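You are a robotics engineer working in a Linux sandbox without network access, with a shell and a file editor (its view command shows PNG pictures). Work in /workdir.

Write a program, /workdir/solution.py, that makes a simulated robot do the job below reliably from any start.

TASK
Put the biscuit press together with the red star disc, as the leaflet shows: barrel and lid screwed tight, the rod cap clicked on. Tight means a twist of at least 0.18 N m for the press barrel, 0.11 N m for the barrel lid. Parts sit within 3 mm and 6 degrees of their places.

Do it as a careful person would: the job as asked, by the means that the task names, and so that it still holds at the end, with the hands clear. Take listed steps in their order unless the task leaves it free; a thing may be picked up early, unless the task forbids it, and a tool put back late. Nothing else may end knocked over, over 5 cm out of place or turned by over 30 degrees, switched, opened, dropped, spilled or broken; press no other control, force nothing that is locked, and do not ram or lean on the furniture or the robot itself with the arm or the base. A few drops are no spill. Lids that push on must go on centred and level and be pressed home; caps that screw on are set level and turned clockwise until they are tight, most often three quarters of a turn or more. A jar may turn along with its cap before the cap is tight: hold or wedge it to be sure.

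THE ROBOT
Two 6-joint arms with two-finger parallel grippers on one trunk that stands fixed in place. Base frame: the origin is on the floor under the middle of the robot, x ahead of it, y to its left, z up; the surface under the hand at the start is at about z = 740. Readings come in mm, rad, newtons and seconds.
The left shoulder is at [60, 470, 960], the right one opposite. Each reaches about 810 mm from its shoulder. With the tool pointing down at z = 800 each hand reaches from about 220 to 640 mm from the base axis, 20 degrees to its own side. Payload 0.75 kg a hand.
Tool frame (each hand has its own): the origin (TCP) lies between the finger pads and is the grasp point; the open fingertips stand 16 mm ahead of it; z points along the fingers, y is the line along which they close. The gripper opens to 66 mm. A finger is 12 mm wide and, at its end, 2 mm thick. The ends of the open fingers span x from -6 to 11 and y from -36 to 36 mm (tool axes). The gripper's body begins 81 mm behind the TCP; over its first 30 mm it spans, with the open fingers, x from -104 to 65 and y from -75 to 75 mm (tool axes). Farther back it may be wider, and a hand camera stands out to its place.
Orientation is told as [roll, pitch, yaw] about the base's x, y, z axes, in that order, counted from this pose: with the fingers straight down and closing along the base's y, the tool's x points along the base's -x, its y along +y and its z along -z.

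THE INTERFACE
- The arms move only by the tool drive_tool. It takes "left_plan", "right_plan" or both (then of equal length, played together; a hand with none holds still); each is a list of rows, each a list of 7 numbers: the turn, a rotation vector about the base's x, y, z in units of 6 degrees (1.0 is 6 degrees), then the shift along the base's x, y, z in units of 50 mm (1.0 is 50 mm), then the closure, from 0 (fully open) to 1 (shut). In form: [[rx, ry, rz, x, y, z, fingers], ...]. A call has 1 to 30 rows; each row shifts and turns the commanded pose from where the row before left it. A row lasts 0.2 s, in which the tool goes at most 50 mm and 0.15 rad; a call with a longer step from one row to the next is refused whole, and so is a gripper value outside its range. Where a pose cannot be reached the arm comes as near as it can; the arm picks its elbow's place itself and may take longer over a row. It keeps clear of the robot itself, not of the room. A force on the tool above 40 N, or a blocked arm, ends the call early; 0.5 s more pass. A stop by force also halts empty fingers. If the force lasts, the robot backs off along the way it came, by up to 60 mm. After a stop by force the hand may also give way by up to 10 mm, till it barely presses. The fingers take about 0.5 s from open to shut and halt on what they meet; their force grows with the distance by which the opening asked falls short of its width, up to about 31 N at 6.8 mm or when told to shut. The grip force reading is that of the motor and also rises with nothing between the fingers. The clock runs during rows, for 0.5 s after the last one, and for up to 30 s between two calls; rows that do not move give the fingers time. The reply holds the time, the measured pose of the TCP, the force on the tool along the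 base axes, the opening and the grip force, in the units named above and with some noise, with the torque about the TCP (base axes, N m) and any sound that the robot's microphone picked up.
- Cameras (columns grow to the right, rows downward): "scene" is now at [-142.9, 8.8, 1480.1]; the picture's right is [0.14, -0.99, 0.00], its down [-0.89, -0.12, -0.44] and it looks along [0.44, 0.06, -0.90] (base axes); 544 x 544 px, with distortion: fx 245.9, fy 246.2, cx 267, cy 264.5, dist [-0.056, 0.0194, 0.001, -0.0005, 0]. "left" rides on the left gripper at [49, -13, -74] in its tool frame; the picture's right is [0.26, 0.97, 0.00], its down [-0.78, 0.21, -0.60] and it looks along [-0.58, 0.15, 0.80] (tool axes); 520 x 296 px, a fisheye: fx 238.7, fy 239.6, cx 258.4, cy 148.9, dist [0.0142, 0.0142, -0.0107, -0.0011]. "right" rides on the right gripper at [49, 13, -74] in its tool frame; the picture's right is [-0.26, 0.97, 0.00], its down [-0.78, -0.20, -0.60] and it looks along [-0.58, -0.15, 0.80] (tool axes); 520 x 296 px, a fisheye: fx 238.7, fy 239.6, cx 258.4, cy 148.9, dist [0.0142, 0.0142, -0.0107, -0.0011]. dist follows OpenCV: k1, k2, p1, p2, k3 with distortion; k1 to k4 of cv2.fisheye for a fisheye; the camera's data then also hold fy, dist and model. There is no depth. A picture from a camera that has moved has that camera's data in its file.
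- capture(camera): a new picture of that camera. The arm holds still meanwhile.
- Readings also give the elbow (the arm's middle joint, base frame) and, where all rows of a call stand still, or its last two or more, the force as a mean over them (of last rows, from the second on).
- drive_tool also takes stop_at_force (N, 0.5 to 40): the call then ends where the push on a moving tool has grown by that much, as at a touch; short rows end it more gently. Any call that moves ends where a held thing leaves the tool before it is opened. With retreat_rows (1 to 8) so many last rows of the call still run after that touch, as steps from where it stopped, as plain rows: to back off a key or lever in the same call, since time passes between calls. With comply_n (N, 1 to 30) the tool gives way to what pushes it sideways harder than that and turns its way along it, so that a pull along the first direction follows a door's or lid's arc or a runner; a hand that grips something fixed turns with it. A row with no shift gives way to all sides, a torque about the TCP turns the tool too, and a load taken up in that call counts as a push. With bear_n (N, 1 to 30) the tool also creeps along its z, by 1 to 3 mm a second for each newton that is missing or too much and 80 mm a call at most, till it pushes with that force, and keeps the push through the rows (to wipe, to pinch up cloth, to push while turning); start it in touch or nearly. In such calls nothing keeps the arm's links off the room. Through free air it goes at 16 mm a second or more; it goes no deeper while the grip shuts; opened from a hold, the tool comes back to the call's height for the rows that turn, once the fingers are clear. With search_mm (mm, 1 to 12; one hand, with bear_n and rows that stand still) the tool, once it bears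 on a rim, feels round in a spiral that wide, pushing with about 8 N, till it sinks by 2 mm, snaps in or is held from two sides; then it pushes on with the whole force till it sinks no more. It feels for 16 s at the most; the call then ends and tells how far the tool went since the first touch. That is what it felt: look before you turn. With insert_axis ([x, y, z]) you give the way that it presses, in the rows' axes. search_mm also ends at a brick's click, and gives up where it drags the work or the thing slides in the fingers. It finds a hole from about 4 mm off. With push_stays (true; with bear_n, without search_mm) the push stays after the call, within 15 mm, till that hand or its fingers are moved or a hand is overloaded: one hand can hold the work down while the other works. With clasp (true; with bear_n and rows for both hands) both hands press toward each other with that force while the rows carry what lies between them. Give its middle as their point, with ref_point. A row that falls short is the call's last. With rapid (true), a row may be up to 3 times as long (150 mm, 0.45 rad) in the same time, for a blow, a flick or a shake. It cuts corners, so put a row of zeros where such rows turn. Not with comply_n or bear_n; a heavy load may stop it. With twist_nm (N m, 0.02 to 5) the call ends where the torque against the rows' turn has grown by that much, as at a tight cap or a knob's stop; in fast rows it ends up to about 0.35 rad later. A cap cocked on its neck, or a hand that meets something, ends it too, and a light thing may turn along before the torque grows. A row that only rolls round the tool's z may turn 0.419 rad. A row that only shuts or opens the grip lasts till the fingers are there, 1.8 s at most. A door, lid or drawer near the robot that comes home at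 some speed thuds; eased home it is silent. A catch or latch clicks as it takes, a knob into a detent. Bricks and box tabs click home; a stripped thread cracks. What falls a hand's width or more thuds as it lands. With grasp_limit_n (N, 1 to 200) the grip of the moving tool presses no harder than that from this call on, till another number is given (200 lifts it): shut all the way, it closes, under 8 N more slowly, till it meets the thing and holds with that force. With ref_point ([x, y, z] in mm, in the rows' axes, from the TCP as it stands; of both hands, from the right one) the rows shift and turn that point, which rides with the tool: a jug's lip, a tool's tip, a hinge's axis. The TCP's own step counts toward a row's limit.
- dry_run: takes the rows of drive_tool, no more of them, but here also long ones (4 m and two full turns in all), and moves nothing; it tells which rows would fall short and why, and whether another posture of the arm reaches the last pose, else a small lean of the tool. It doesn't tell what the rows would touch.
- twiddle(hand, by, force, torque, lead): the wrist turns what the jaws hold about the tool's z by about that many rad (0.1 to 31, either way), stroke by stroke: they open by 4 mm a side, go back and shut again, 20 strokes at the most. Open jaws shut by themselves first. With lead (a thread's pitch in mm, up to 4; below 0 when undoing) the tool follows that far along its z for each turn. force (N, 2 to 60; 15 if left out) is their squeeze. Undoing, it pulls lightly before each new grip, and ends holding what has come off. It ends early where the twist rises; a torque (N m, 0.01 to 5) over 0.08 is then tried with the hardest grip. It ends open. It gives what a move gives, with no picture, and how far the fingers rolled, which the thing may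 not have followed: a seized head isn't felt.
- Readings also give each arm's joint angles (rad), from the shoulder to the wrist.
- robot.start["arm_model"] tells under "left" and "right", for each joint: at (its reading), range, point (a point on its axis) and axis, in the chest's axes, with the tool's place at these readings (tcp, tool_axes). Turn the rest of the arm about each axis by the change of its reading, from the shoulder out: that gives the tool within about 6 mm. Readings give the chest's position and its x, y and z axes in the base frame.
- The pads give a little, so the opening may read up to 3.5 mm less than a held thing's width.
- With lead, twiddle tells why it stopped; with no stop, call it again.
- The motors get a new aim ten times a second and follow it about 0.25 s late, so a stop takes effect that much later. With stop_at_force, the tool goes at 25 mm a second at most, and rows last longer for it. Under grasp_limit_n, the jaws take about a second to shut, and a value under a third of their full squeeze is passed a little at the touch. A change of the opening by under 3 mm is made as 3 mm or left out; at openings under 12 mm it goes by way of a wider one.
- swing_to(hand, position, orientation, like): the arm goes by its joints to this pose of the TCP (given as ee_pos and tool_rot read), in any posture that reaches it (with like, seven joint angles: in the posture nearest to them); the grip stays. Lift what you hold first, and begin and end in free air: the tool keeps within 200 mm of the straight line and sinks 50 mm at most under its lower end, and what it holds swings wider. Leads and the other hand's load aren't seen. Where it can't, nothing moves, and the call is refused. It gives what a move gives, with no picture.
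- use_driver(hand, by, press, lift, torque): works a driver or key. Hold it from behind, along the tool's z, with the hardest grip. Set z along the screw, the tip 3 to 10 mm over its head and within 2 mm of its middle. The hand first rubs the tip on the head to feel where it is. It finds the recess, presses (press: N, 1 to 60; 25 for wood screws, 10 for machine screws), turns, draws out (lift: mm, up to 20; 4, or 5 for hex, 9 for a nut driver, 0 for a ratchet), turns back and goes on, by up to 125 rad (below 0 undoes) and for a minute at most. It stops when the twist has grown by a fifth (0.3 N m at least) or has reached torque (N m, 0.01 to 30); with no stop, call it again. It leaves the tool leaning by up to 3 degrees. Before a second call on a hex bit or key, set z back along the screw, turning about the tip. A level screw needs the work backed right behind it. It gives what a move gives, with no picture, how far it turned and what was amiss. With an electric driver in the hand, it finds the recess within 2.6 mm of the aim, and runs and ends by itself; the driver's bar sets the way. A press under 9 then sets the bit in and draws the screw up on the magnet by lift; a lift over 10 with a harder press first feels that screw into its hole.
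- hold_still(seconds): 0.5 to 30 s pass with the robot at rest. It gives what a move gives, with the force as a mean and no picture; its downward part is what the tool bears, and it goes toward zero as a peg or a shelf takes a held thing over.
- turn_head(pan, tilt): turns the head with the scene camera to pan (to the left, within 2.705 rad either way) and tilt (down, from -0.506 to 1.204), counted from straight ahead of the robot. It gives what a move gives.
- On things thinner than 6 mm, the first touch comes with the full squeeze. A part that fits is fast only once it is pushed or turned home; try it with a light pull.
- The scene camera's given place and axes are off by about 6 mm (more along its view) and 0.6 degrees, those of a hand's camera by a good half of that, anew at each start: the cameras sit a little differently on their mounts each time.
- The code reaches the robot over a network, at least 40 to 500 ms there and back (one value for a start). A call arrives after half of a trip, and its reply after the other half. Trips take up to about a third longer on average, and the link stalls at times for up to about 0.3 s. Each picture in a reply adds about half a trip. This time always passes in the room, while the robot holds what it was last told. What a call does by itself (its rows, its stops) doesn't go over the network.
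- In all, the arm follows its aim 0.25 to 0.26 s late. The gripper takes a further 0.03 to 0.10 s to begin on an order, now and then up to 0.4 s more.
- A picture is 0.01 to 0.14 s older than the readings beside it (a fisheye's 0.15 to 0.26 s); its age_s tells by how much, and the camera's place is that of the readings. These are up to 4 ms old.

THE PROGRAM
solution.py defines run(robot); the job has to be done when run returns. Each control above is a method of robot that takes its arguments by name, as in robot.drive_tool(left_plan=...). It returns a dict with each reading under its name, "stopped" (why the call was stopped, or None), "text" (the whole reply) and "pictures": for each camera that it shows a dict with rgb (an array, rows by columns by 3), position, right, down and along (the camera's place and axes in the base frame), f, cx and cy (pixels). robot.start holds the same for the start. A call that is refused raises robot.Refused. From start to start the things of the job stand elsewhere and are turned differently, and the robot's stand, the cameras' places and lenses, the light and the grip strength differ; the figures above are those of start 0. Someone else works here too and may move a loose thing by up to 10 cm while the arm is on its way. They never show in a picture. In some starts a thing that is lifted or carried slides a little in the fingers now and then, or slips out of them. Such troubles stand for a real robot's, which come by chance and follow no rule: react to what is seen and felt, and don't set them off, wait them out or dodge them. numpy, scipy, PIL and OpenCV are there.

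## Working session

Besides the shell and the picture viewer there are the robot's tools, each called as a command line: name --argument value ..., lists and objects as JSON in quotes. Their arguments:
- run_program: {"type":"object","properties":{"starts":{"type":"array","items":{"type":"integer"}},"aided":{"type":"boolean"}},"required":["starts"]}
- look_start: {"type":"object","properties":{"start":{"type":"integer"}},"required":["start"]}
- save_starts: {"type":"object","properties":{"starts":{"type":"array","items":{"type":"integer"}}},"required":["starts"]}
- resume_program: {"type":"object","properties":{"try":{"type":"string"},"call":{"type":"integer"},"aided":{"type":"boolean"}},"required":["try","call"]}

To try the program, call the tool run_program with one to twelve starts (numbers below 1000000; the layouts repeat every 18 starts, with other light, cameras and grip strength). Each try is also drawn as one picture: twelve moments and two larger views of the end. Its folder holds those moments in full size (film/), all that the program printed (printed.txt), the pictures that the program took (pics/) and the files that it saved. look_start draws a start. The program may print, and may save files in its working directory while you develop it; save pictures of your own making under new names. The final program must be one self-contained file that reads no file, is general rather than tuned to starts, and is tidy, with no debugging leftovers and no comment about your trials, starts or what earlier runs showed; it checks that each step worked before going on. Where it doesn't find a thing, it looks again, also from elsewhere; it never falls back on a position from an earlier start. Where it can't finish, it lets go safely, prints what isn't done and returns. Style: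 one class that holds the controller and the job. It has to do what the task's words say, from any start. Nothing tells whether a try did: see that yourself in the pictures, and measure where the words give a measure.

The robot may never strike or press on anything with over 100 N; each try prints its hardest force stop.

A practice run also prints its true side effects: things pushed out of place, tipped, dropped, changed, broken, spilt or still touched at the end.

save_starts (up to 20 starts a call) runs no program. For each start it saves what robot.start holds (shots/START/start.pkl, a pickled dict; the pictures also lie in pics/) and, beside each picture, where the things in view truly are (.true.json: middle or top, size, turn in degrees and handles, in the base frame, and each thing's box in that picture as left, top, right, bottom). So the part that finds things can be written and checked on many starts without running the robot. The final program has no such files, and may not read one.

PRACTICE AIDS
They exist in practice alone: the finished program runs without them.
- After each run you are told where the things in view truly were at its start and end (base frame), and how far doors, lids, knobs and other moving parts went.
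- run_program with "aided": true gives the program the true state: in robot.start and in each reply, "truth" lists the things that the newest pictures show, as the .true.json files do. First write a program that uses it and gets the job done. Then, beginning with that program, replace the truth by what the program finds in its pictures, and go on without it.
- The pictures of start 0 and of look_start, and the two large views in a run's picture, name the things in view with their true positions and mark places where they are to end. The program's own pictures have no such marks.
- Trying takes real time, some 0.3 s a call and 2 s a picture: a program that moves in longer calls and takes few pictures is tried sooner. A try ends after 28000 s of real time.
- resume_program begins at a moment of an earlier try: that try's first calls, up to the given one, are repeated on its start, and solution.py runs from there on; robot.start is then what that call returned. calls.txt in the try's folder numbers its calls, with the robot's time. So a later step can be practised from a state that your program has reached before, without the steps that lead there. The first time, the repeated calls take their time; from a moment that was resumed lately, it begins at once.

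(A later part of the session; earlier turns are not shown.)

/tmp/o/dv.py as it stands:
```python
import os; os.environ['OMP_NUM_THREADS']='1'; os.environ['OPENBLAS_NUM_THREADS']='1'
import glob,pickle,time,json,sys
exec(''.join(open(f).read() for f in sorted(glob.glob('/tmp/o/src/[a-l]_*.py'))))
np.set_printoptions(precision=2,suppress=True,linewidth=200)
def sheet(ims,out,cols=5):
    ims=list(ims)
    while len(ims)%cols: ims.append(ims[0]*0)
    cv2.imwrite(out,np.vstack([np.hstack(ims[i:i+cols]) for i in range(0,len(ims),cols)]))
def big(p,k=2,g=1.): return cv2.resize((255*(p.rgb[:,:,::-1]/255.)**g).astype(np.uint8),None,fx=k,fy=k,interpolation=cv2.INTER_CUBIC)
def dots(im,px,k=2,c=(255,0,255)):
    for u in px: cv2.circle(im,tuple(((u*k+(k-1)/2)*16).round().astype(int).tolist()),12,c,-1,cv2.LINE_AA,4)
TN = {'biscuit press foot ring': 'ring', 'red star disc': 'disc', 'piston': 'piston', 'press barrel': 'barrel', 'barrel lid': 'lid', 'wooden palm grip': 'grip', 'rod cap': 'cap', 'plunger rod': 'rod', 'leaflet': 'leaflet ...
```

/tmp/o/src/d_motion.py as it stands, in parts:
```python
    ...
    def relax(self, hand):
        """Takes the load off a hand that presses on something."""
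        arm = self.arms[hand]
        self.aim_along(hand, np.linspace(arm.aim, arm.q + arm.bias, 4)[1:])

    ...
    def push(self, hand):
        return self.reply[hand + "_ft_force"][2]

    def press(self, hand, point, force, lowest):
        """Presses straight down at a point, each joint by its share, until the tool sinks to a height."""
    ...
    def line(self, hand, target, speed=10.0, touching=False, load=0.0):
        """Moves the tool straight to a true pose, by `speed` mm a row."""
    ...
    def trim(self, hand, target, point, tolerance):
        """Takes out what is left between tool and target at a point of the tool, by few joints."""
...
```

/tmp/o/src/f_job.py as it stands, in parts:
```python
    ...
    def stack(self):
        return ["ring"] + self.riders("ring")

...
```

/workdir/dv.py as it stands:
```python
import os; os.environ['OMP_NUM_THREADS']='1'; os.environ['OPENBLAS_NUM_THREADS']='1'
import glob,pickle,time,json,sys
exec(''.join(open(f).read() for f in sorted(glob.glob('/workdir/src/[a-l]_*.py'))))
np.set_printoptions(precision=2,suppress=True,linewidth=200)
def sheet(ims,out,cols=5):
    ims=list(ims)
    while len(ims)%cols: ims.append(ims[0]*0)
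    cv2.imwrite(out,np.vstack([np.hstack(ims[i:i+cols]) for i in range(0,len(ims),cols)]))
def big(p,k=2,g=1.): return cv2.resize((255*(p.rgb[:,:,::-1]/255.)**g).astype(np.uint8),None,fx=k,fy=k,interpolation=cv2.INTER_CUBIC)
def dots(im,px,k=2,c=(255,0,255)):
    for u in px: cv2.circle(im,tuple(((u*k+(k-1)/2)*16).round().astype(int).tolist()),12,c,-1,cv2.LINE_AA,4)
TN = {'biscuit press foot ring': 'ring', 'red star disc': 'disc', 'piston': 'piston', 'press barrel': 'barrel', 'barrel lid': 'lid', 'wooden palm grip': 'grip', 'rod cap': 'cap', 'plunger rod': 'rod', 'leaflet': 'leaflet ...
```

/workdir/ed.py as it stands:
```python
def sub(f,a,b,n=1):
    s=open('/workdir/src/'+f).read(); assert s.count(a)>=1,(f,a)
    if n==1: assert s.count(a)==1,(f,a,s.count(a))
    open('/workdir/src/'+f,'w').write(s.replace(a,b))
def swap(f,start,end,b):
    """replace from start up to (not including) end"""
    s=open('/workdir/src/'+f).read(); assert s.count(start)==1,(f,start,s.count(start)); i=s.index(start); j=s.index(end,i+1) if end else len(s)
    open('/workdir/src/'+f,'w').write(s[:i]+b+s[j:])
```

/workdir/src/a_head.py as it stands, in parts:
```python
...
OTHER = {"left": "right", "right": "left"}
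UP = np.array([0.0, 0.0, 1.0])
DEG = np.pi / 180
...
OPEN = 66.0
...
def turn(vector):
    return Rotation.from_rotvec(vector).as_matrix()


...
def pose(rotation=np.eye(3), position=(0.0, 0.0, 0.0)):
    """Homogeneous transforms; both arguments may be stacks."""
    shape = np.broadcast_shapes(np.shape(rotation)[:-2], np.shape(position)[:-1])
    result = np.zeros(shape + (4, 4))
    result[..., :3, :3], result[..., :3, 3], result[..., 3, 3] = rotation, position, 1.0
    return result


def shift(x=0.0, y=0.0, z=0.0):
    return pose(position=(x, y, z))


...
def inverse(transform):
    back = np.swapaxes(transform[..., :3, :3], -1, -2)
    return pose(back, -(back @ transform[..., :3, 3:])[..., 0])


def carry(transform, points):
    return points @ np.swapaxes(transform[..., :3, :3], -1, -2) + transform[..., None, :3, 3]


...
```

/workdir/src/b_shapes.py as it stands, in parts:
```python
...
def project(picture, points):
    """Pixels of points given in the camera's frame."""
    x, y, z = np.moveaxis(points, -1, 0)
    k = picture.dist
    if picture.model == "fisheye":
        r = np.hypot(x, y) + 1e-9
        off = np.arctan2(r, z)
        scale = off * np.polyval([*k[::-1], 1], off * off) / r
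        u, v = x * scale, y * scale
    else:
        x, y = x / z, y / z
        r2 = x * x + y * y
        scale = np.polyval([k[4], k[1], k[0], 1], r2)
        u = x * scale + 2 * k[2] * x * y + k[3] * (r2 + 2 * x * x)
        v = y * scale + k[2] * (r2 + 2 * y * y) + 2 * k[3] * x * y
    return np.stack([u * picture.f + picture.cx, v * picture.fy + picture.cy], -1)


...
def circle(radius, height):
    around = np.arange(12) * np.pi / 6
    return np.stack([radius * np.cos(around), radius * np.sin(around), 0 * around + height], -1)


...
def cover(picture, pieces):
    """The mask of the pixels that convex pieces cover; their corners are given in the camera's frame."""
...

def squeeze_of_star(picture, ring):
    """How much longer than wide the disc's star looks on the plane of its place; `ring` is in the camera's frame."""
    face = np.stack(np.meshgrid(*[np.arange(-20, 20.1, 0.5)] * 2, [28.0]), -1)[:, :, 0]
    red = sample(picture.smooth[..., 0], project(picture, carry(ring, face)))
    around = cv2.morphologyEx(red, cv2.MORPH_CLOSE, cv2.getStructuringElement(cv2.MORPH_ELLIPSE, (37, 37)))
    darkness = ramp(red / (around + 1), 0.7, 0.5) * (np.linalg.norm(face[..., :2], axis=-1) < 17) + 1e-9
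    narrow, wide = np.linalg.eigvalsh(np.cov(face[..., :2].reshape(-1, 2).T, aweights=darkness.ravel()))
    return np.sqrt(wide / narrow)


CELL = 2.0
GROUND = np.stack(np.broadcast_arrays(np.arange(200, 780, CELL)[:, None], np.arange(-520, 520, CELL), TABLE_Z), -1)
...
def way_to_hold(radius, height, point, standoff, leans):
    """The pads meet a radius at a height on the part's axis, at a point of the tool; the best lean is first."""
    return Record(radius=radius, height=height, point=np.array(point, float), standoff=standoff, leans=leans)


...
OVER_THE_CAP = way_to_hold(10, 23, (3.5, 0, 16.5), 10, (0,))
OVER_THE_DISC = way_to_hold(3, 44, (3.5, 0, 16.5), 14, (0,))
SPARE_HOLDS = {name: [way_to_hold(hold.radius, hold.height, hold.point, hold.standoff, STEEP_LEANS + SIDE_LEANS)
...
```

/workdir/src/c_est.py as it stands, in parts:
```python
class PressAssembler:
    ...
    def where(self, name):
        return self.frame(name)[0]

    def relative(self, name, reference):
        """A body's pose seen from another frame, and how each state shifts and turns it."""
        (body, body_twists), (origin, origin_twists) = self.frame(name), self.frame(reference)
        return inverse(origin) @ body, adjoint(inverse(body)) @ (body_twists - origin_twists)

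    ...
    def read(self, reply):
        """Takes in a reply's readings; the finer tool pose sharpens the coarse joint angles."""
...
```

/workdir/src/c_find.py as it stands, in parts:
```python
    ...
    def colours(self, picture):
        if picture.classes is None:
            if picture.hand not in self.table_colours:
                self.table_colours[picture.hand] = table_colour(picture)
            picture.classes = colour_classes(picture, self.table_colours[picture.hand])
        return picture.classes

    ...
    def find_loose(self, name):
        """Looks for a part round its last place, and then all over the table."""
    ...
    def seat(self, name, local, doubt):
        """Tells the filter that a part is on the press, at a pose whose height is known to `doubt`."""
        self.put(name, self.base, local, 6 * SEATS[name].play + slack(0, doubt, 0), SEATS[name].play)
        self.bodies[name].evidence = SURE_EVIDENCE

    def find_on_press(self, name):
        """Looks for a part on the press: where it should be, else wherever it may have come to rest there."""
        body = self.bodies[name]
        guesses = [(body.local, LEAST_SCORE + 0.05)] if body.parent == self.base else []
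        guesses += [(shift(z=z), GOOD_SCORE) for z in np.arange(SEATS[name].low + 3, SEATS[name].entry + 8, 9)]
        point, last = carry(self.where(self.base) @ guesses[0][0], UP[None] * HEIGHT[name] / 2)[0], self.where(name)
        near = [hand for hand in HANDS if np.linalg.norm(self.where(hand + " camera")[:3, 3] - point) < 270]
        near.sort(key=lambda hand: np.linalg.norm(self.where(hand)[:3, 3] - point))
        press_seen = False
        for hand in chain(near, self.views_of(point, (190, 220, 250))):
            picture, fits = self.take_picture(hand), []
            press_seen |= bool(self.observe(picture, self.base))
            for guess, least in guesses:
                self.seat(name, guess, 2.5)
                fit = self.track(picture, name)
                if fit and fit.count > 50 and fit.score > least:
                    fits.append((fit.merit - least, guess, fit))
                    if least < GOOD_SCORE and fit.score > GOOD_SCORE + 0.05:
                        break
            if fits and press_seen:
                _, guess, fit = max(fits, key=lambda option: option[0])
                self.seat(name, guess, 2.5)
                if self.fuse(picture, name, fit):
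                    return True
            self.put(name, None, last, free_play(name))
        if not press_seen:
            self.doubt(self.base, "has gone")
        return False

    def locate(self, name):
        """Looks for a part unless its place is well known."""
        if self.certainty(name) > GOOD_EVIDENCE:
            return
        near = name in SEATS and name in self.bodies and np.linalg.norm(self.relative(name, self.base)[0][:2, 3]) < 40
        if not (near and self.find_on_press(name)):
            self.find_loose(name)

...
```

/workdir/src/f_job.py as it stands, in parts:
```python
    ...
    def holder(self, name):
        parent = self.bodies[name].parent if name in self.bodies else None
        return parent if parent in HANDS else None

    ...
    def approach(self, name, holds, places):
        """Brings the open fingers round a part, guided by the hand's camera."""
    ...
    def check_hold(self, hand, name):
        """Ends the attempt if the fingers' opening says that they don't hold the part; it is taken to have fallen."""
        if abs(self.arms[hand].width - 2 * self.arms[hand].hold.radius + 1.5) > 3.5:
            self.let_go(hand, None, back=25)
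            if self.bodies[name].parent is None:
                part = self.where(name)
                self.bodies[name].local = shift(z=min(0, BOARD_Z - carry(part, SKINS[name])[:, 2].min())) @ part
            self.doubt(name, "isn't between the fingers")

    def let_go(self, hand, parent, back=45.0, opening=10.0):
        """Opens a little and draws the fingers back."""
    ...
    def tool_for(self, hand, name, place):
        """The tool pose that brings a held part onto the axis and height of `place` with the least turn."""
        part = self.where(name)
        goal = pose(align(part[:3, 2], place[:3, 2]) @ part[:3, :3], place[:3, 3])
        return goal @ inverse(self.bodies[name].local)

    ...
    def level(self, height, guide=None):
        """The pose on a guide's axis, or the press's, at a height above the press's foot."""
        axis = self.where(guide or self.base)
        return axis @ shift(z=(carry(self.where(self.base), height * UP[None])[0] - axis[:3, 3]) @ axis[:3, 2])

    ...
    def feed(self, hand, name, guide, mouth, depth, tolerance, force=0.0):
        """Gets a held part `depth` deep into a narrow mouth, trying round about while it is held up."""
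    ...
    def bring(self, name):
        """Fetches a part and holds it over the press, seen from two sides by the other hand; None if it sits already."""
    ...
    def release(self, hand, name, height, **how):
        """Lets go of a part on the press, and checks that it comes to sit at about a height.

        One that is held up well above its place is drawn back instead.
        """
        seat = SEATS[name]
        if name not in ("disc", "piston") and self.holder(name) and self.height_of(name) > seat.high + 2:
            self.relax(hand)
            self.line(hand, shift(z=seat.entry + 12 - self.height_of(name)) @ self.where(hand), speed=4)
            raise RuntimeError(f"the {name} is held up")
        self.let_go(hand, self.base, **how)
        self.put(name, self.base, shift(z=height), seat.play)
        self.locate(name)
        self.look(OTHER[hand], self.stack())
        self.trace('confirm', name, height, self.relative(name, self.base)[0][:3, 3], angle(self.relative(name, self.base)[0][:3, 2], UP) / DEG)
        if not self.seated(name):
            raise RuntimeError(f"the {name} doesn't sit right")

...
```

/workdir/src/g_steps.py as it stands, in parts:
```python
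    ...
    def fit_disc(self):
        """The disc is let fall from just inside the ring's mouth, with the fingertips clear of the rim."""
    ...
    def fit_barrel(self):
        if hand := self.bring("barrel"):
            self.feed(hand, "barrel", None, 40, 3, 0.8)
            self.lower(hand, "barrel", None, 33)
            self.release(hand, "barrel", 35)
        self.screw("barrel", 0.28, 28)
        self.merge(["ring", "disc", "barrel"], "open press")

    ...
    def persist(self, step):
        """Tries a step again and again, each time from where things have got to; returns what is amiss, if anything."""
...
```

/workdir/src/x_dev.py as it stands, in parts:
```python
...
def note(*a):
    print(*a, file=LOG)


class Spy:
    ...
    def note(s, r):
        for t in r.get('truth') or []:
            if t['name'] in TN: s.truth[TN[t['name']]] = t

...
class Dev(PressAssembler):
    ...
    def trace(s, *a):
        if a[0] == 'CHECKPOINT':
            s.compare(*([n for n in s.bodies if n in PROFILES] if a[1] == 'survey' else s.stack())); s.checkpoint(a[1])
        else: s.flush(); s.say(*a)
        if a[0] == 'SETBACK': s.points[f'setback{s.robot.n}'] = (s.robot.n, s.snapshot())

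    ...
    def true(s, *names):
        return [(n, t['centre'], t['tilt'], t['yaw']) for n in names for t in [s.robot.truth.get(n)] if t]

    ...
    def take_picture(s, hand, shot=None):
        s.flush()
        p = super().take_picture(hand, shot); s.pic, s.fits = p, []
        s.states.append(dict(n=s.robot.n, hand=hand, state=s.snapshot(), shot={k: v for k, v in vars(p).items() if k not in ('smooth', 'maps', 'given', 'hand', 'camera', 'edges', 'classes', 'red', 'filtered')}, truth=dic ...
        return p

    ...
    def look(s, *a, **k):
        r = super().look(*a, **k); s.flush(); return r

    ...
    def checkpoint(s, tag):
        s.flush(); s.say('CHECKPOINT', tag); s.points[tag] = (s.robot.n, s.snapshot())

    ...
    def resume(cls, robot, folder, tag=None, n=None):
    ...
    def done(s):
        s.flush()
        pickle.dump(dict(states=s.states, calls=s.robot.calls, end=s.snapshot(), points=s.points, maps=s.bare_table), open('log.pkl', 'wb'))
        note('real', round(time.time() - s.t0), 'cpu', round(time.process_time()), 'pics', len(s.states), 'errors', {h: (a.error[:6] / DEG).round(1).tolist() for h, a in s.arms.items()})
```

```bash
cd /workdir; cat src/g_steps.py src/x_dev.py; cat e7.py ed.py lg.sh
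```

```text
    # ---- The job

    def place_press(self):
        """Stands the ring, with what is on it, where both hands reach well above it, unless it is about there."""
        name = self.base
        if not self.holder(name):
            self.locate(name)
        if self.base_placed:
            return
        cost = np.max([spacing_from(arm.shoulder) for arm in self.arms.values()], 0)
        cost += 3 * np.maximum(310 - GROUND[..., 0], 0)
        site = shift(*self.free_spot(RADIUS[name], cost, self.stack() + sum(map(self.riders, HANDS), [])))
        miss = inverse(site) @ self.where(name)
        self.trace('site', site[:3, 3], miss[:3, 3])
        if self.holder(name) or np.linalg.norm(miss[:2, 3]) > 25 or miss[2, 2] < np.cos(4 * DEG):
            way = [shift(z=30) @ site, site]
            self.set_down(self.take(name, way), name, way)
        part = self.where(name)
        upright = pose(align(part[:3, 2], UP) @ part[:3, :3], (*part[:2, 3], TABLE_Z))
        self.correct(name, None, upright, np.diag([0, 0, 1 / 0.3, 1 / (0.2 * DEG), 1 / (0.2 * DEG), 0])**2)
        self.bodies[name].play, self.base_placed = STANDING, True

    def fit_disc(self):
        """The disc is let fall from just inside the ring's mouth, with the fingertips clear of the rim."""
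        if hand := self.bring("disc"):
            self.feed(hand, "disc", None, 40, 1.2, 0.8)
            self.trim(hand, self.tool_for(hand, "disc", self.level(38.7)), self.arms[hand].hold.point, 0.7, 1.2)
            self.release(hand, "disc", 20, opening=8)
        self.seat("disc", shift(z=20), 0.3)
        picture = self.take_picture(min(HANDS, key=lambda side: np.linalg.norm(self.relative(side, "ring")[0][:2, 3])))
        self.trace('star', squeeze_of_star(picture, self.relative("ring", picture.camera)[0]))
        if squeeze_of_star(picture, self.relative("ring", picture.camera)[0]) > 1.2:
            self.prod_disc()
            self.doubt("disc", "stands aslant in the ring")

    def prod_disc(self):
        """Tips the disc flat with the fingertips, once lengthwise and once across."""
        hand = self.approach("ring", [OVER_THE_DISC], [])
        above, tips = self.where(hand), shift(*OVER_THE_DISC.point)
        for spin in (0, -np.sign(self.arms[hand].q[5]) * np.pi / 2):
            tool = above @ tips @ pose(turn(spin * UP)) @ inverse(tips)
            self.line(hand, tool)
            self.trim(hand, tool, OVER_THE_DISC.point, 1.2)
            self.line(hand, shift(z=-16) @ tool, speed=2.5, touching=True)
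            self.relax(hand)
            self.line(hand, tool, speed=5)
        self.let_go(hand, None, opening=OPEN)

    def fit_barrel(self):
        if hand := self.bring("barrel"):
            self.feed(hand, "barrel", None, 40, 3, 0.8)
            self.lower(hand, "barrel", None, 33)
            self.release(hand, "barrel", 35)
        self.screw("barrel", 0.28, 28)
        self.merge(["ring", "disc", "barrel"], "open press")

    def fit_piston(self):
        """The piston is a push fit. It is started here, and the rod pushes it home."""
        if hand := self.bring("piston"):
            self.feed(hand, "piston", None, 128, 6, 0.7, 28)
            self.lower(hand, "piston", None, 111, 28)
            self.release(hand, "piston", self.height_of("piston"), opening=6)

    def fit_rod(self):
        if "rod" not in self.bodies:
            self.locate("racked rod")
            hand = self.approach("racked rod", HOLDS["rod"][:1], self.way_in("rod"))
            self.put("socket", None, self.where("racked rod"), STANDING)
            self.merge(["racked rod"], "rod")
            self.lift(hand, "rod")
        if hand := self.bring("rod"):
            self.feed(hand, "rod", "piston", self.height_of("piston") + 38, 7, 1.0, 12)
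            self.lower(hand, "rod", None, 31, 28)
            self.seat("piston", shift(z=np.clip(self.height_of("rod") - 13, 28, self.height_of("piston"))), 0.5)
            self.release(hand, "rod", 41)
        del self.bodies["piston"]

    def fit_lid(self):
        """The lid's hole passes the rod's tip and then its shoulder before the lid meets the barrel."""
        if hand := self.bring("lid"):
            self.feed(hand, "lid", "rod", 187, 7, 0.8)
            self.lower(hand, "lid", "rod", 159)
            self.feed(hand, "lid", "rod", 153, 7, 0.6)
            self.lower(hand, "lid", None, 133)
            self.feed(hand, "lid", None, 128, 2.5, 0.8)
            self.lower(hand, "lid", None, 121)
            self.release(hand, "lid", 124, back=70)
        self.screw("lid", 0.2, 116)
        self.merge(["open press", "lid"], "closed press")
        self.put("rod", self.base, shift(z=41), slack(0.3, 1, 0.2), slack(0.1, 0.4, 0.06))

    def fit_grip(self):
        if hand := self.bring("grip"):
            self.feed(hand, "grip", "rod", 200, 6, 0.6, 10)
            self.lower(hand, "grip", "rod", 165, 10)
            self.release(hand, "grip", 167)
        self.merge(["rod", "grip"], "plunger")
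        self.snapped = False

    def fit_cap(self):
        """The cap is pressed on as it is held; if the fingers slide before it snaps, their tips press on its top."""
        if hand := self.bring("cap"):
            self.feed(hand, "cap", "plunger", 200, 4, 0.5)
            self.lower(hand, "cap", "plunger", 191)
            self.snap_on(hand, (10, 15, 20), 4)
            self.release(hand, "cap", 192)
        if not self.snapped:
            self.seat("cap", shift(z=192.5), 1)
            hand = self.approach("cap", [OVER_THE_CAP], [])
            self.set_fingers(hand, 0)
            self.line(hand, shift(z=-9) @ self.where(hand), speed=2, touching=True)
            self.snap_on(hand, (12, 18, 24, 29, 33), 7)
            self.release(hand, "cap", 192, opening=OPEN)
        if not self.snapped:
            raise RuntimeError("the cap wasn't heard to click")

    def snap_on(self, hand, forces, travel):
        lowest = self.where(hand)[2, 3] - travel
        for force in forces:
            if not self.snapped:
                self.press(hand, self.level(200, "plunger")[:3, 3], force, lowest)
                self.trace('snap_on', force, self.where(hand)[2, 3] - lowest, self.reply[hand + "_ft_force"], self.true("cap", "ring"))

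    def persist(self, step):
        """Tries a step again and again, each time from where things have got to; returns what is amiss, if anything."""
        for _ in range(ATTEMPTS):
            try:
                return step()
            except (RuntimeError, self.robot.Refused) as trouble:
                self.trace('SETBACK', step.__name__, trouble)
                amiss = str(trouble)
        return amiss

    def stand_clear(self):
        """Puts down whatever is still held and takes the hands away."""
        for hand in HANDS:
            for name in self.riders(hand):
                if self.entered(name):
                    self.let_go(hand, self.base)
                else:
                    self.check_hold(hand, name)
                    self.restage(name, [])
        for hand in sorted(HANDS, key=lambda side: -self.where(side)[2, 3]):
            self.park(hand)

    def assemble(self):
        steps = {"find the parts": self.survey, "put in the red disc": self.fit_disc,
                 "screw in the barrel": self.fit_barrel, "put in the piston": self.fit_piston,
                 "put in the rod": self.fit_rod, "screw on the lid": self.fit_lid,
                 "put on the grip": self.fit_grip, "click on the cap": self.fit_cap}
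        for count, step in enumerate(steps.values()):
            if amiss := self.persist(step):
                print(f"Stopped because {amiss}. Not done: {', '.join(list(steps)[count:])}.")
                break
            self.trace('CHECKPOINT', step.__name__)
        if amiss := self.persist(self.stand_clear):
            print(f"The hands may not be clear, because {amiss}.")


import pickle, time, copy, traceback
np.set_printoptions(precision=1, suppress=True, linewidth=220)
TN = {'biscuit press foot ring': 'ring', 'red star disc': 'disc', 'piston': 'piston', 'press barrel': 'barrel', 'barrel lid': 'lid', 'wooden palm grip': 'grip', 'rod cap': 'cap', 'plunger rod': 'rod', 'leaflet': 'leaflet', 'yellow round disc': 'yellow disc', 'blue flower disc': 'blue disc'}


LOG = open('log.txt', 'w', buffering=1)


def note(*a):
    print(*a, file=LOG)


class Spy:
    def __init__(s, robot):
        s.robot, s.n, s.start, s.Refused, s.truth, s.calls = robot, 0, robot.start, robot.Refused, {}, []
        s.note(robot.start)

    def note(s, r):
        for t in r.get('truth') or []:
            if t['name'] in TN: s.truth[TN[t['name']]] = t

    def __getattr__(s, k):
        def f(**kw):
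            s.n += 1
            r = getattr(s.robot, k)(**kw); s.note(r)
            s.calls.append((s.n, k, kw, {a: b for a, b in r.items() if a != 'pictures'}))
            if r.get('stopped'): note(f'  #{s.n} {k} STOPPED', r['stopped'], '|', r['text'][:200].replace('\n', ' '))
            for line in r.get('text', '').split('\n'):
                if any(w in line.lower() for w in ('sound', 'heard', 'click', 'thud', 'crack')): note(f'  #{s.n} SOUND', line[:200])
            return r
        return f


class Dev(PressAssembler):
    def __init__(s, robot):
        s.views, s.states, s.t0, s.points = [], [], time.time(), {}
        super().__init__(Spy(robot))

    def say(s, *a):
        note(f'#{s.robot.n} t{s.reply["time"]:.0f}', *[round(float(x), 2) if isinstance(x, float) else x for x in a])

    def trace(s, *a):
        if a[0] == 'CHECKPOINT':
            s.compare(*([n for n in s.bodies if n in PROFILES] if a[1] == 'survey' else s.stack())); s.checkpoint(a[1])
        else: s.flush(); s.say(*a)
        if a[0] == 'SETBACK': s.points[f'setback{s.robot.n}'] = (s.robot.n, s.snapshot())

    def restage(s, name, places):
        s.say('RESTAGE', name); super().restage(name, places)

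    def find_loose(s, name):
        s.say('FIND', name); super().find_loose(name)

    def sight_edges(s, picture, name, *a):
        super().sight_edges(picture, name, *a)
        if s.last_fit is not None: s.fits.append((name, s.last_fit.score > GOOD_SCORE, s.last_fit, np.zeros(6)))

    def find_on_press(s, name):
        r = super().find_on_press(name); f = s.last_fit
        if f is not None: s.fits.append((name, r, f, np.zeros(6)))
        s.flush(); return r

    def plan_grasp(s, name, holds, places, part=None):
        p = super().plan_grasp(name, holds, places, part)
        if getattr(s, 'loud', 0): s.say('plan', name, p.hand, f'cost {p.cost:.1f} lean {p.lean / DEG:.0f} h {p.hold.height} w {p.width}', p.q)
        return p

    def approach(s, *a):
        s.loud = True
        try: return super().approach(*a)
        finally: s.loud = False

    def grip(s, hand, name):
        d = s.relative(name, hand)[0]; hold = s.arms[hand].hold
        s.say('grip', name, 'at', carry(d, hold.height * UP[None])[0] - hold.point, 'axis', d[:3, 2] / DEG)
        try: super().grip(hand, name)
        finally: s.say('   width', s.arms[hand].width, s.reply[hand + '_grasp_force'])

    def detect(s, picture, name, least=LEAST_EVIDENCE):
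        r = super().detect(picture, name, least)
        if r:
            s.fits.append((name, r, s.last_fit, np.zeros(6))); s.say('detected', name, '%.2f' % s.bodies[name].evidence, s.where(name)[:3, 3], 'tilt %.0f' % (angle(s.where(name)[:3, 2], UP) / DEG))
        return r

    def true(s, *names):
        return [(n, t['centre'], t['tilt'], t['yaw']) for n in names for t in [s.robot.truth.get(n)] if t]

    def snapshot(s):
        return copy.deepcopy({k: v for k, v in s.__dict__.items() if k not in ('robot', 'points', 'views', 'states', 'last_fit', 'reply', 'pic', 'fits', 'bare_table')})

    def take_picture(s, hand, shot=None):
        s.flush()
        p = super().take_picture(hand, shot); s.pic, s.fits = p, []
        s.states.append(dict(n=s.robot.n, hand=hand, state=s.snapshot(), shot={k: v for k, v in vars(p).items() if k not in ('smooth', 'maps', 'given', 'hand', 'camera', 'edges', 'classes', 'red', 'filtered')}, truth=dict(s.robot.truth), fits=s.fits))
        return p

    def observe(s, picture, name):
        before = s.relative(name, picture.camera)[0]
        r = super().observe(picture, name); f = s.last_fit
        if f is not None:
            d = difference(before @ shift(z=HEIGHT[name] / 2), f.pose @ shift(z=HEIGHT[name] / 2))
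            s.fits.append((name, r, f, d))
        return r

    def flush(s):
        if getattr(s, 'pic', None) is None or not s.fits: return
        s.say(s.pic.hand[0], ' | '.join(f"{n}{'' if r else '?' if r is None else '!'} {f.score:.2f}/{f.count} d{np.linalg.norm(d[:3]):.1f},{np.linalg.norm(d[3:5]) / DEG:.1f} s{getattr(f, 'surprise', 0):.0f}" for n, r, f, d in s.fits))
        s.pic = None

    def look(s, *a, **k):
        r = super().look(*a, **k); s.flush(); return r

    def compare(s, *names):
        for n in names:
            T = s.where(n); t = s.robot.truth.get({'racked rod': 'rod', 'open press': 'ring', 'closed press': 'ring', 'plunger': 'rod'}.get(n, n))
            rel = inverse(s.where(s.base)) @ T if s.base in s.bodies else T
            s.say('   ', n, 'est', carry(T, UP[None] * HEIGHT[n] / 2)[0], 'tilt %.1f' % (angle(T[:3, 2], UP) / DEG), 'rel', rel[:3, 3], 'true', t and (t['centre'], t['tilt'], t['yaw']))

    def checkpoint(s, tag):
        s.flush(); s.say('CHECKPOINT', tag); s.points[tag] = (s.robot.n, s.snapshot())

    @classmethod
    def resume(cls, robot, folder, tag=None, n=None):
        s = cls.__new__(cls); L = pickle.load(open(f'/workdir/runs/{folder}/log.pkl', 'rb'))
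        s.views, s.states, s.t0, s.points = [], [], time.time(), {}
        k, state = L['points'][tag] if tag else (n, next((x['state'] for x in L['states'] if x['n'] == n), L['end']))
        s.__dict__.update(state); s.t0 = time.time(); s.robot = Spy(robot); s.robot.n = k
        s.bare_table = L['maps']; s.read(robot.start)
        for a in s.arms.values():
            if getattr(a, 'hold', None): a.hold = next((h for h in sum(HOLDS.values(), []) if (h.radius, h.height, h.leans) == (a.hold.radius, a.hold.height, a.hold.leans)), a.hold)
        return s

    def done(s):
        s.flush()
        pickle.dump(dict(states=s.states, calls=s.robot.calls, end=s.snapshot(), points=s.points, maps=s.bare_table), open('log.pkl', 'wb'))
        note('real', round(time.time() - s.t0), 'cpu', round(time.process_time()), 'pics', len(s.states), 'errors', {h: (a.error[:6] / DEG).round(1).tolist() for h, a in s.arms.items()})


def run(robot):
    a = Dev(robot)
    try:
        a.assemble()
    except Exception:
        note(traceback.format_exc()); print('CRASH')
    a.done()
def sub(f,a,b,n=1):
    s=open('/workdir/src/'+f).read(); assert s.count(a)>=1,(f,a)
    if n==1: assert s.count(a)==1,(f,a,s.count(a))
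    open('/workdir/src/'+f,'w').write(s.replace(a,b))
def swap(f,start,end,b):
    """replace from start up to (not including) end"""
    s=open('/workdir/src/'+f).read(); assert s.count(start)==1,(f,start,s.count(start)); i=s.index(start); j=s.index(end,i+1) if end else len(s)
    open('/workdir/src/'+f,'w').write(s[:i]+b+s[j:])
#!/bin/bash
# lg.sh run from to : log between checkpoints, shortened
sed -n "/CHECKPOINT $2/,/CHECKPOINT ${3:-nothing}/p" runs/*$1*/log.txt | sed "s/, ('ring', \[/ R[/; s/\.0,/,/g; s/\.0\]/]/g; s/'//g" | grep -v ' est ' | cut -c1-${W:-170}
```

```bash
cd /workdir; cat lab.py | head -60; cat q6.py; ./lg.sh 020_start85 fit_grip fit_cap | head -70
```

```text
exec(open('dv.py').read())
def revive(state):
    a=PressAssembler.__new__(PressAssembler); import copy; a.__dict__.update(copy.deepcopy(state)); return a
def pic_of(st):
    p=develop(st['shot']); p.hand=st['hand']; p.camera=p.hand+' camera'; return p
def crop(a,p,n,T,label='',size=256,zoom=1.6,blk=None):
    c=project(p,carry(T,UP[None]*HEIGHT[n]/2))[0]; h=max(RADIUS[n]*zoom,HEIGHT[n]*.4*zoom)*p.f/np.linalg.norm(carry(T,UP[None]*HEIGHT[n]/2)); k=size/2/h
    M=np.array([[1/k,0,c[0]-h],[0,1/k,c[1]-h]])
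    im=cv2.warpAffine(p.rgb[:,:,::-1].copy(),M,(size,size),flags=cv2.INTER_CUBIC|cv2.WARP_INVERSE_MAP)
    if a is not None:
        for u in (a.model_edges(p,n,T,blk or a.blockers(n,p.camera,p.hand))[0]-(c-h))*k: cv2.circle(im,tuple((u*16).round().astype(int).tolist()),10,(255,0,255),-1,cv2.LINE_AA,4)
    im=im[::-1,::-1].copy(); cv2.putText(im,label,(1,10),0,.38,(0,255,255),1); return im
if __name__=='__main__':
  out=[]
  for d in sorted(glob.glob('runs/00[89]_start*')):
    L=pickle.load(open(d+'/log.pkl','rb')); truth=L['states'][-1]['truth']
    for i,st in enumerate(L['states']):
        if i in (0,1,4,7): continue
        p=pic_of(st); a=revive(st['state'])
        for n in ['disc','lid','ring','piston','barrel','rod','grip','cap']:
            t=truth.get(n)
            if not t: continue
            c=np.array(t['centre']); tilt=t['tilt']*DEG
            px=project(p,carry(inverse(a.where(p.camera)),c[None]))
            if not in_picture(p,px)[0]: continue
            best=None
            for az in (np.arange(0,360,30 if n=='barrel' else 60) if tilt>3*DEG else [0]):
                ax=np.array([np.sin(tilt)*np.cos(az*DEG),np.sin(tilt)*np.sin(az*DEG),np.cos(tilt)])
                T=pose(align(UP,ax),c)@shift(z=-HEIGHT[n]/2)
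                a.put(n,None,T,[1.5]*3+[(10 if tilt>3*DEG else .5)*DEG]*2+[1e-3])
                e,s=a.relative(n,p.camera)
                f=a.match(p,n,e,s@a.covariance@s.T+np.eye(6)*1e-6)
                if f and (best is None or f.merit>best[0].merit): best=(f,T)
            if best and best[0].score>.4 and best[0].count>40:
                a.put(n,None,best[1],[1.5]*3+[(10 if tilt>3*DEG else .5)*DEG]*2+[1e-3])
                a.observe(p,n)
                out.append((d,i,n,a.last_fit.pose,a.last_fit.score,a.last_fit.count))
            else:
                del a.bodies[n]
                out.append((d,i,n,None,best and best[0].score,best and best[0].count))
    print(d,flush=True)
  pickle.dump(out,open('lab.pkl','wb'))
# q6.py run part n... : raw crops round a part
exec(open('lab.py').read().split("if __name__")[0])
ims=[]
for spec in sys.argv[2:]:
    run,ns=spec.split(':'); L=pickle.load(open(f'runs/{run}/log.pkl','rb')); want=set()
    for x in ns.split(','):
        lo,hi=(x.split('-')*2)[:2] if '-' in x else (x,x); want|=set(range(int(lo),int(hi)+1))
    for st in L['states']:
        if st['n'] not in want: continue
        p=pic_of(st); a=revive(st['state']); n=sys.argv[1]
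        ims.append(crop(a if os.environ.get('M') else None,p,n,a.relative(n,p.camera)[0],f"{run[-3:]} {st['n']}{p.hand[0]}",int(os.environ.get('S',256)),float(os.environ.get('Z',1.3))))
        t=st['truth']; print(run,st['n'],[(k,t[k]['centre'],t[k]['tilt']) for k in os.environ.get('T','disc,ring').split(',') if k in t])
sheet(ims,'v/m.png',int(os.environ.get('C',6)))
#514 t1161 CHECKPOINT fit_grip
#514 t1161 FIND cap
#517 t1170 detected cap 0.36 [ 265.1 -282.4  757.9] tilt 94
#518 t1179 r cap 0.50/63 d0,0.0 s0 | leaflet 0.80/53 d0,0.0 s0
#522 t1197 r leaflet 0.67/41 d0,0.0 s0
#523 t1197 plan cap right cost 2.8 lean -62 h 10 w 40 [0.5 0.5 1.9 0.3 1.2 0.5]
#525 t1207 r cap! 0.24/123 d6.4,5.7 s0
#525 t1207 SETBACK fit_cap the cap isnt where it was seen
#525 t1207 FIND cap
#528 t1225 r leaflet 0.80/52 d0,0.0 s0
#529 t1225 plan cap right cost 3.1 lean 62 h 10 w 40 [ 0.5  0.5  1.9  0.3  1.2 -2.7]
#530 t1234 r leaflet 0.63/40 d0,0.0 s0
#531 t1234 detected cap 0.35 [ 283.1 -282.   751.6] tilt 92
#531 t1234 plan cap right cost 5.1 lean 90 h 10 w 40 [ 0.8  0.1  2.3 -0.1  0.6  1. ]
#534 t1256 r cap 0.48/91 d0,0.0 s0
#536 t1262 r cap 0.44/126 d3.9,2.7 s1
#539 t1266 r cap 0.47/155 d2.2,1.5 s1
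#542 t1270 grip cap at [ 0.4 -0.1 -0.2] axis [57.3  0.2 -0.2]
#543 t1271    width 18.9 29.8
#544 t1274 r cap 0.42/180 d1.8,0.9 s1
#545 t1274 r cap 0.48/106 d1.9,0.4 s0
#553 t1304 l closed press 0.47/229 d2.9,0.2 s1 | plunger 0.47/290 d1.3,0.6 s2 | cap 0.54/53 d2.3,0.8 s1
#558 t1317 l closed press 0.56/127 d1.1,0.1 s0 | plunger 0.43/321 d0.4,0.7 s1 | cap 0.43/76 d1.5,0.3 s0
#559 t1317 r closed press 0.40/137 d0.5,0.2 s0 | plunger 0.44/209 d0.6,0.3 s0 | cap 0.31/103 d1.5,1.7 s15
#559 t1317 miss [-0.6 -0.3 17.8] 0.56
#563 t1324 l closed press 0.58/133 d0.8,0.1 s0 | plunger 0.46/289 d0.4,0.5 s2 | cap 0.64/69 d0.6,1.5 s1
#564 t1324 r closed press 0.46/182 d0.5,0.1 s1 | plunger 0.32/112 d0.8,0.1 s3 | cap 0.47/99 d2,1.5 s7
#564 t1324 miss [ 0.2 -0.3  0.4] 0.56
#565 t1326 sank cap 200 [  0.3   0.3 193.4] [-2.6, -1.6, 2.2] [(cap, [301, -10, 941], 2, 107.0) R[302, -10, 760], 0, 76.0)]
#566 t1328 lowered cap 191 0 [  0.9  -1.  193.4] [-3.2, -1.7, 3] [(cap, [302, -9, 941], 0, 107.0) R[302, -10, 760], 0, 76.0)]
#567 t1329 snap_on 10 3.4 [0.3, -0.9, 13.8] [(cap, [302, -9, 940], 1, 107.0) R[302, -10, 760], 0, 76.0)]
#567 t1329 snap_on 15 3.4 [0.3, -0.9, 13.8] [(cap, [302, -9, 940], 1, 107.0) R[302, -10, 760], 0, 76.0)]
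  #568 SOUND heard: snap
#568 t1331 snap_on 20 2.4 [0.7, -3, 26] [(cap, [303, -10, 939], 0, 106.0) R[302, -10, 760], 0, 76.0)]
#572 t1337 l closed press 0.61/127 d1.1,0.1 s0 | cap 0.48/110 d0,0.0 s1
#573 t1337 l closed press 0.58/127 d1.2,0.1 s0 | cap 0.47/109 d2.4,0.8 s0 | plunger 0.50/264 d0.3,0.5 s3
#573 t1337 confirm cap 192 [  0.1  -0.3 192.2] 0.23
#573 t1337 CHECKPOINT fit_cap
```

```bash
cd /workdir; ./lg.sh 020_start87 survey fit_disc | tail -40; grep -n 'CHECKPOINT\|SETBACK' runs/020_start87/log.txt
```

```text
#45 t108    width 43.2 25.7
#46 t110 l disc 0.64/203 d0.5,0.6 s3
#47 t110 l disc 0.68/154 d0.6,1.4 s2
#52 t130 r ring 0.54/366 d5.9,0.5 s1 | disc 0.46/46 d3.2,0.6 s2
#57 t148 r ring 0.53/448 d7.2,0.5 s3 | disc 0.67/62 d3.5,1.1 s2
#58 t148 l ring 0.54/391 d2.8,0.2 s4 | disc 0.74/154 d1.4,0.1 s2
#58 t148 miss [-4.5  0.6 12.4] 0.54
#61 t154 r ring 0.55/372 d1.4,1.0 s2 | disc 0.64/59 d1.4,1.0 s17
#62 t154 l ring 0.40/413 d1.1,0.3 s8 | disc 0.70/154 d0.9,0.5 s10
#62 t154 miss [ 0.8 -0.4  1.4] 0.3
#66 t163 sank disc 40 [-1.3  0.8 37.5] [-1.7, 4.3, -0.4] [(disc, [312, -3, 782], 1, -106.0) R[313, -4, 760], 0, -45.0)]
#76 t180 l ring 0.73/486 d1.3,0.1 s1 | disc 0.65/175 d0,0.0 s9
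#77 t180 r ring 0.60/376 d2,0.9 s6 | disc 0.40/93 d6.2,5.2 s27
#77 t180 confirm disc 20 [-0.4 -0.  34.9] 2.61
#77 t180 SETBACK fit_disc the disc doesnt sit right
#77 t180 plan disc left cost 0.5 lean 0 h 5.2 w 66.0 [-1.1  0.7  1.2 -0.1  1.1 -0. ]
#83 t203 l ring 0.76/464 d0.4,0.3 s0 | disc 0.49/151 d2.8,4.6 s75
#86 t208 l ring 0.67/638 d0.4,0.2 s0 | disc 0.54/164 d0.9,2.6 s12
#87 t208 grip disc at [ 0.2  0.5 -0.7] axis [ -0.8  -0.1 -57.3]
#91 t216    width 64.6 0.0
#91 t216 l ring 0.54/685 d0.4,0.2 s1 | disc 0.49/226 d0.4,1.9 s4
#91 t216 SETBACK fit_disc the disc isnt between the fingers
#92 t216 l ring 0.59/623 d0.4,0.1 s1 | disc 0.58/179 d0,0.0 s22
#92 t216 plan disc right cost 0.5 lean 0 h 5.2 w 66.0 [ 1.1  0.8  1.1 -0.1  1.3 -0.2]
#96 t235 r ring 0.57/448 d2.6,0.3 s2 | disc 0.66/157 d3.9,4.8 s72
#98 t238 r ring 0.66/464 d0.3,0.3 s0 | disc 0.66/160 d0.9,2.1 s13
#107 t253 grip disc at [-0.4  0.1 -0.1] axis [  1.1   0.1 -57.3]
#111 t260    width 10.0 0.1
#111 t260 r ring 0.57/510 d0.2,0.2 s0 | disc 0.62/178 d1.1,2.6 s23
#111 t260 SETBACK fit_disc the disc isnt between the fingers
#112 t260 r ring 0.61/487 d1.2,0.2 s3 | disc 0.64/113 d0,0.0 s0
#113 t260 star 1.27
#113 t260 plan ring right cost 0.0 lean 0 h 44 w 26 [ 1.1  0.7  1.1  0.   1.3 -0.3]
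#117 t269 r ring 0.69/470 d0.2,0.2 s0
#120 t273 r ring 0.61/586 d0.3,0.2 s0
#138 t311 r ring 0.58/504 d0.3,0.2 s1
#138 t311 SETBACK fit_disc the disc stands aslant in the ring
#139 t311 r ring 0.76/468 d0.7,0.5 s1 | disc 0.63/160 d0,0.0 s0
#140 t311 star 1.19
#140 t311 CHECKPOINT fit_disc
28:#16 t50 CHECKPOINT survey
57:#77 t180 SETBACK fit_disc the disc doesn't sit right
64:#91 t216 SETBACK fit_disc the disc isn't between the fingers
72:#111 t260 SETBACK fit_disc the disc isn't between the fingers
79:#138 t311 SETBACK fit_disc the disc stands aslant in the ring
84:#140 t311 CHECKPOINT fit_disc
162:#266 t580 SETBACK fit_barrel the barrel doesn't go in
227:#372 t796 SETBACK fit_barrel the barrel doesn't go in
301:#476 t1001 SETBACK fit_barrel the barrel doesn't go in
361:#598 t1282 CHECKPOINT fit_barrel
384:#640 t1389 CHECKPOINT fit_piston
419:#699 t1523 CHECKPOINT fit_rod
423:#710 t1559 SETBACK fit_lid the lid isn't where it was seen
497:#840 t1834 CHECKPOINT fit_lid
524:#881 t1928 CHECKPOINT fit_grip
551:#928 t2038 CHECKPOINT fit_cap
```

```bash
cd /workdir; cat > /tmp/ed1.py <<'EOF'
exec(open('/workdir/ed.py').read())
swap('b_shapes.py','def squeeze_of_star','CELL = 2.0','')
sub('b_shapes.py','off = np.arctan2(r, z)\n','off = np.minimum(np.arctan2(r, z), 1.4)\n')
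sub('b_shapes.py','OVER_THE_DISC = way_to_hold(3, 44','OVER_THE_DISC = way_to_hold(5, 44')
sub('f_job.py','if abs(self.arms[hand].width - 2 * self.arms[hand].hold.radius + 1.5) > 3.5:','if abs(self.arms[hand].width - 1.92 * self.arms[hand].hold.radius + 0.5) > 3.5:')
sub('f_job.py','''        self.locate(name)
        self.look(OTHER[hand], self.stack())
''','''        self.locate(name)
        for side in (OTHER[hand], hand):
            self.look(side, self.stack())
''')
sub('f_job.py','if name not in ("disc", "piston") and self.holder(name)','if name != "piston" and self.holder(name)')
sub('c_find.py','''        body = self.bodies[name]
        guesses = [(body.local''','''        if name == "disc":  # its edges hardly show down in the ring, so it is checked by colour and by touch
            self.seat(name, shift(z=20), 0.3)
            return True
        body = self.bodies[name]
        guesses = [(body.local''')
swap('g_steps.py','    def fit_disc(self):','    def fit_barrel(self):','''    def fit_disc(self):
        """The disc is let fall from just inside the ring's mouth, with the fingertips clear of the rim."""
        if hand := self.bring("disc"):
            self.feed(hand, "disc", None, 40, 1.2, 0.6)
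            self.trim(hand, self.tool_for(hand, "disc", self.level(38.7)), self.arms[hand].hold.point, 0.6, 1.2)
            self.let_go(hand, "ring", opening=8)
        self.seat("disc", shift(z=20), 0.3)
        hand = self.approach("ring", [OVER_THE_DISC], [])
        picture = self.take_picture(hand)
        face = cover(picture, [carry(self.relative("disc", picture.camera)[0], circle(20, 8))]) > 0
        self.trace('red', self.colours(picture)["red"][face].mean())
        present = self.colours(picture)["red"][face].mean() > 0.15
        flat = present and self.flatten_disc(hand)
        self.let_go(hand, None, opening=OPEN)
        if not present:
            self.find_loose("disc")
        if not flat:
            raise RuntimeError("the disc doesn't lie flat in the ring")

    def flatten_disc(self, hand):
        """Feels with the fingertips how high the disc stands. While it is aslant they press on it, from several sides."""
        above, tips = self.where(hand), shift(*OVER_THE_DISC.point)
        for spin in -np.copysign([0, 90 * DEG, 45 * DEG], self.arms[hand].q[5]):
            tool = above @ tips @ pose(turn(spin * UP)) @ inverse(tips)
            flush = tool[2, 3] - 13.7
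            self.line(hand, tool)
            self.trim(hand, tool, OVER_THE_DISC.point, 1.2)
            self.line(hand, shift(z=-19) @ tool, speed=2.5, touching=True)
            self.trace('felt', self.where(hand)[2, 3] - flush, self.push(hand), self.true("disc", "ring"))
            self.press(hand, (tool @ tips)[:3, 3], 27, flush)
            self.relax(hand)
            self.trace('prodded', self.where(hand)[2, 3] - flush, self.push(hand), self.true("disc", "ring"))
            flat = self.where(hand)[2, 3] < flush
            self.line(hand, tool, speed=5)
            if flat:
                return True
        return False

''')
sub('g_steps.py','''            except (RuntimeError, self.robot.Refused) as trouble:
                self.trace('SETBACK', step.__name__, trouble)''','''            except Exception as trouble:
                self.trace('SETBACK', step.__name__, trouble)''')
sub('x_dev.py','''        if a[0] == 'SETBACK': s.points''','''        if a[0] == 'SETBACK' and type(a[2]) is not RuntimeError: note('ODD', traceback.format_exc())
        if a[0] == 'SETBACK': s.points''')
EOF
python3 /tmp/ed1.py; cat > e8.py <<'EOF'


def run(robot):
    a = Dev.resume(robot, '020_start87', n=113)
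    try:
        a.persist(a.fit_disc); a.checkpoint('fit_disc')
    except Exception:
        note(traceback.format_exc()); print('CRASH')
    a.done()
EOF
./mk.sh e8.py; sed -n 105,116p runs/020_start87/calls.txt | cut -c1-150
```

```text
105 249.3 s drive_tool
106 251.1 s drive_tool
107 252.9 s drive_tool
108 254.7 s drive_tool
109 256.1 s drive_tool
110 257.7 s drive_tool
111 260.4 s drive_tool
112 260.8 s capture
113 261.7 s capture
114 263.9 s drive_tool
115 266.1 s drive_tool
116 266.4 s capture
```

resume_program --try "020_start87" --call 113 --aided true

```text
start 87: the program ran to its end; ended at 759 s after 248 calls; force stops 0; side effects: none; picture: runs/021_start87/film.png
truly, at the start (base frame, mm): biscuit press foot ring middle [400.0, 8.0, 760.0], turned -15.0 degrees; red star disc middle [343.0, 195.0, 760.0], turned -91.0 degrees; piston middle [491.0, 310.0, 764.0], turned -25.0 degrees; plunger rod middle [455.0, -305.0, 827.0], turned -90.0 degrees; wooden palm grip middle [323.0, -180.0, 760.0], turned 61.0 degrees; press barrel middle [502.0, 203.0, 773.0], turned -114.0 degrees; barrel lid middle [496.0, -121.0, 754.0], turned -15.0 degrees; rod cap middle [412.0, -339.0, 756.0], turned -68.0 degrees; yellow round disc middle [341.0, 130.0, 760.0], turned -91.0 degrees; parts board middle [400.0, -250.0, 759.0], turned -90.0 degrees; blue flower disc middle [344.0, 260.0, 760.0], turned -91.0 degrees; parts board middle [403.0, 193.0, 748.0], turned -91.0 degrees; leaflet middle [660.0, -30.0, 873.0], turned -90.0 degrees
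truly, at the end (base frame, mm): biscuit press foot ring middle [334.0, 8.0, 760.0], turned -45.0 degrees; red star disc middle [333.0, 8.0, 770.0], turned -104.0 degrees; piston middle [491.0, 310.0, 764.0], turned -25.0 degrees; plunger rod middle [455.0, -305.0, 827.0], turned -90.0 degrees; wooden palm grip middle [323.0, -180.0, 760.0], turned 61.0 degrees; press barrel middle [502.0, 203.0, 773.0], turned -114.0 degrees; barrel lid middle [496.0, -121.0, 754.0], turned -15.0 degrees; rod cap middle [412.0, -339.0, 756.0], turned -68.0 degrees; yellow round disc middle [341.0, 130.0, 760.0], turned -91.0 degrees; parts board middle [403.0, 193.0, 748.0], turned -91.0 degrees; blue flower disc middle [344.0, 260.0, 760.0], turned -91.0 degrees; parts board middle [400.0, -250.0, 759.0], turned -90.0 degrees; leaflet middle [660.0, -30.0, 873.0], turned -90.0 degrees
```

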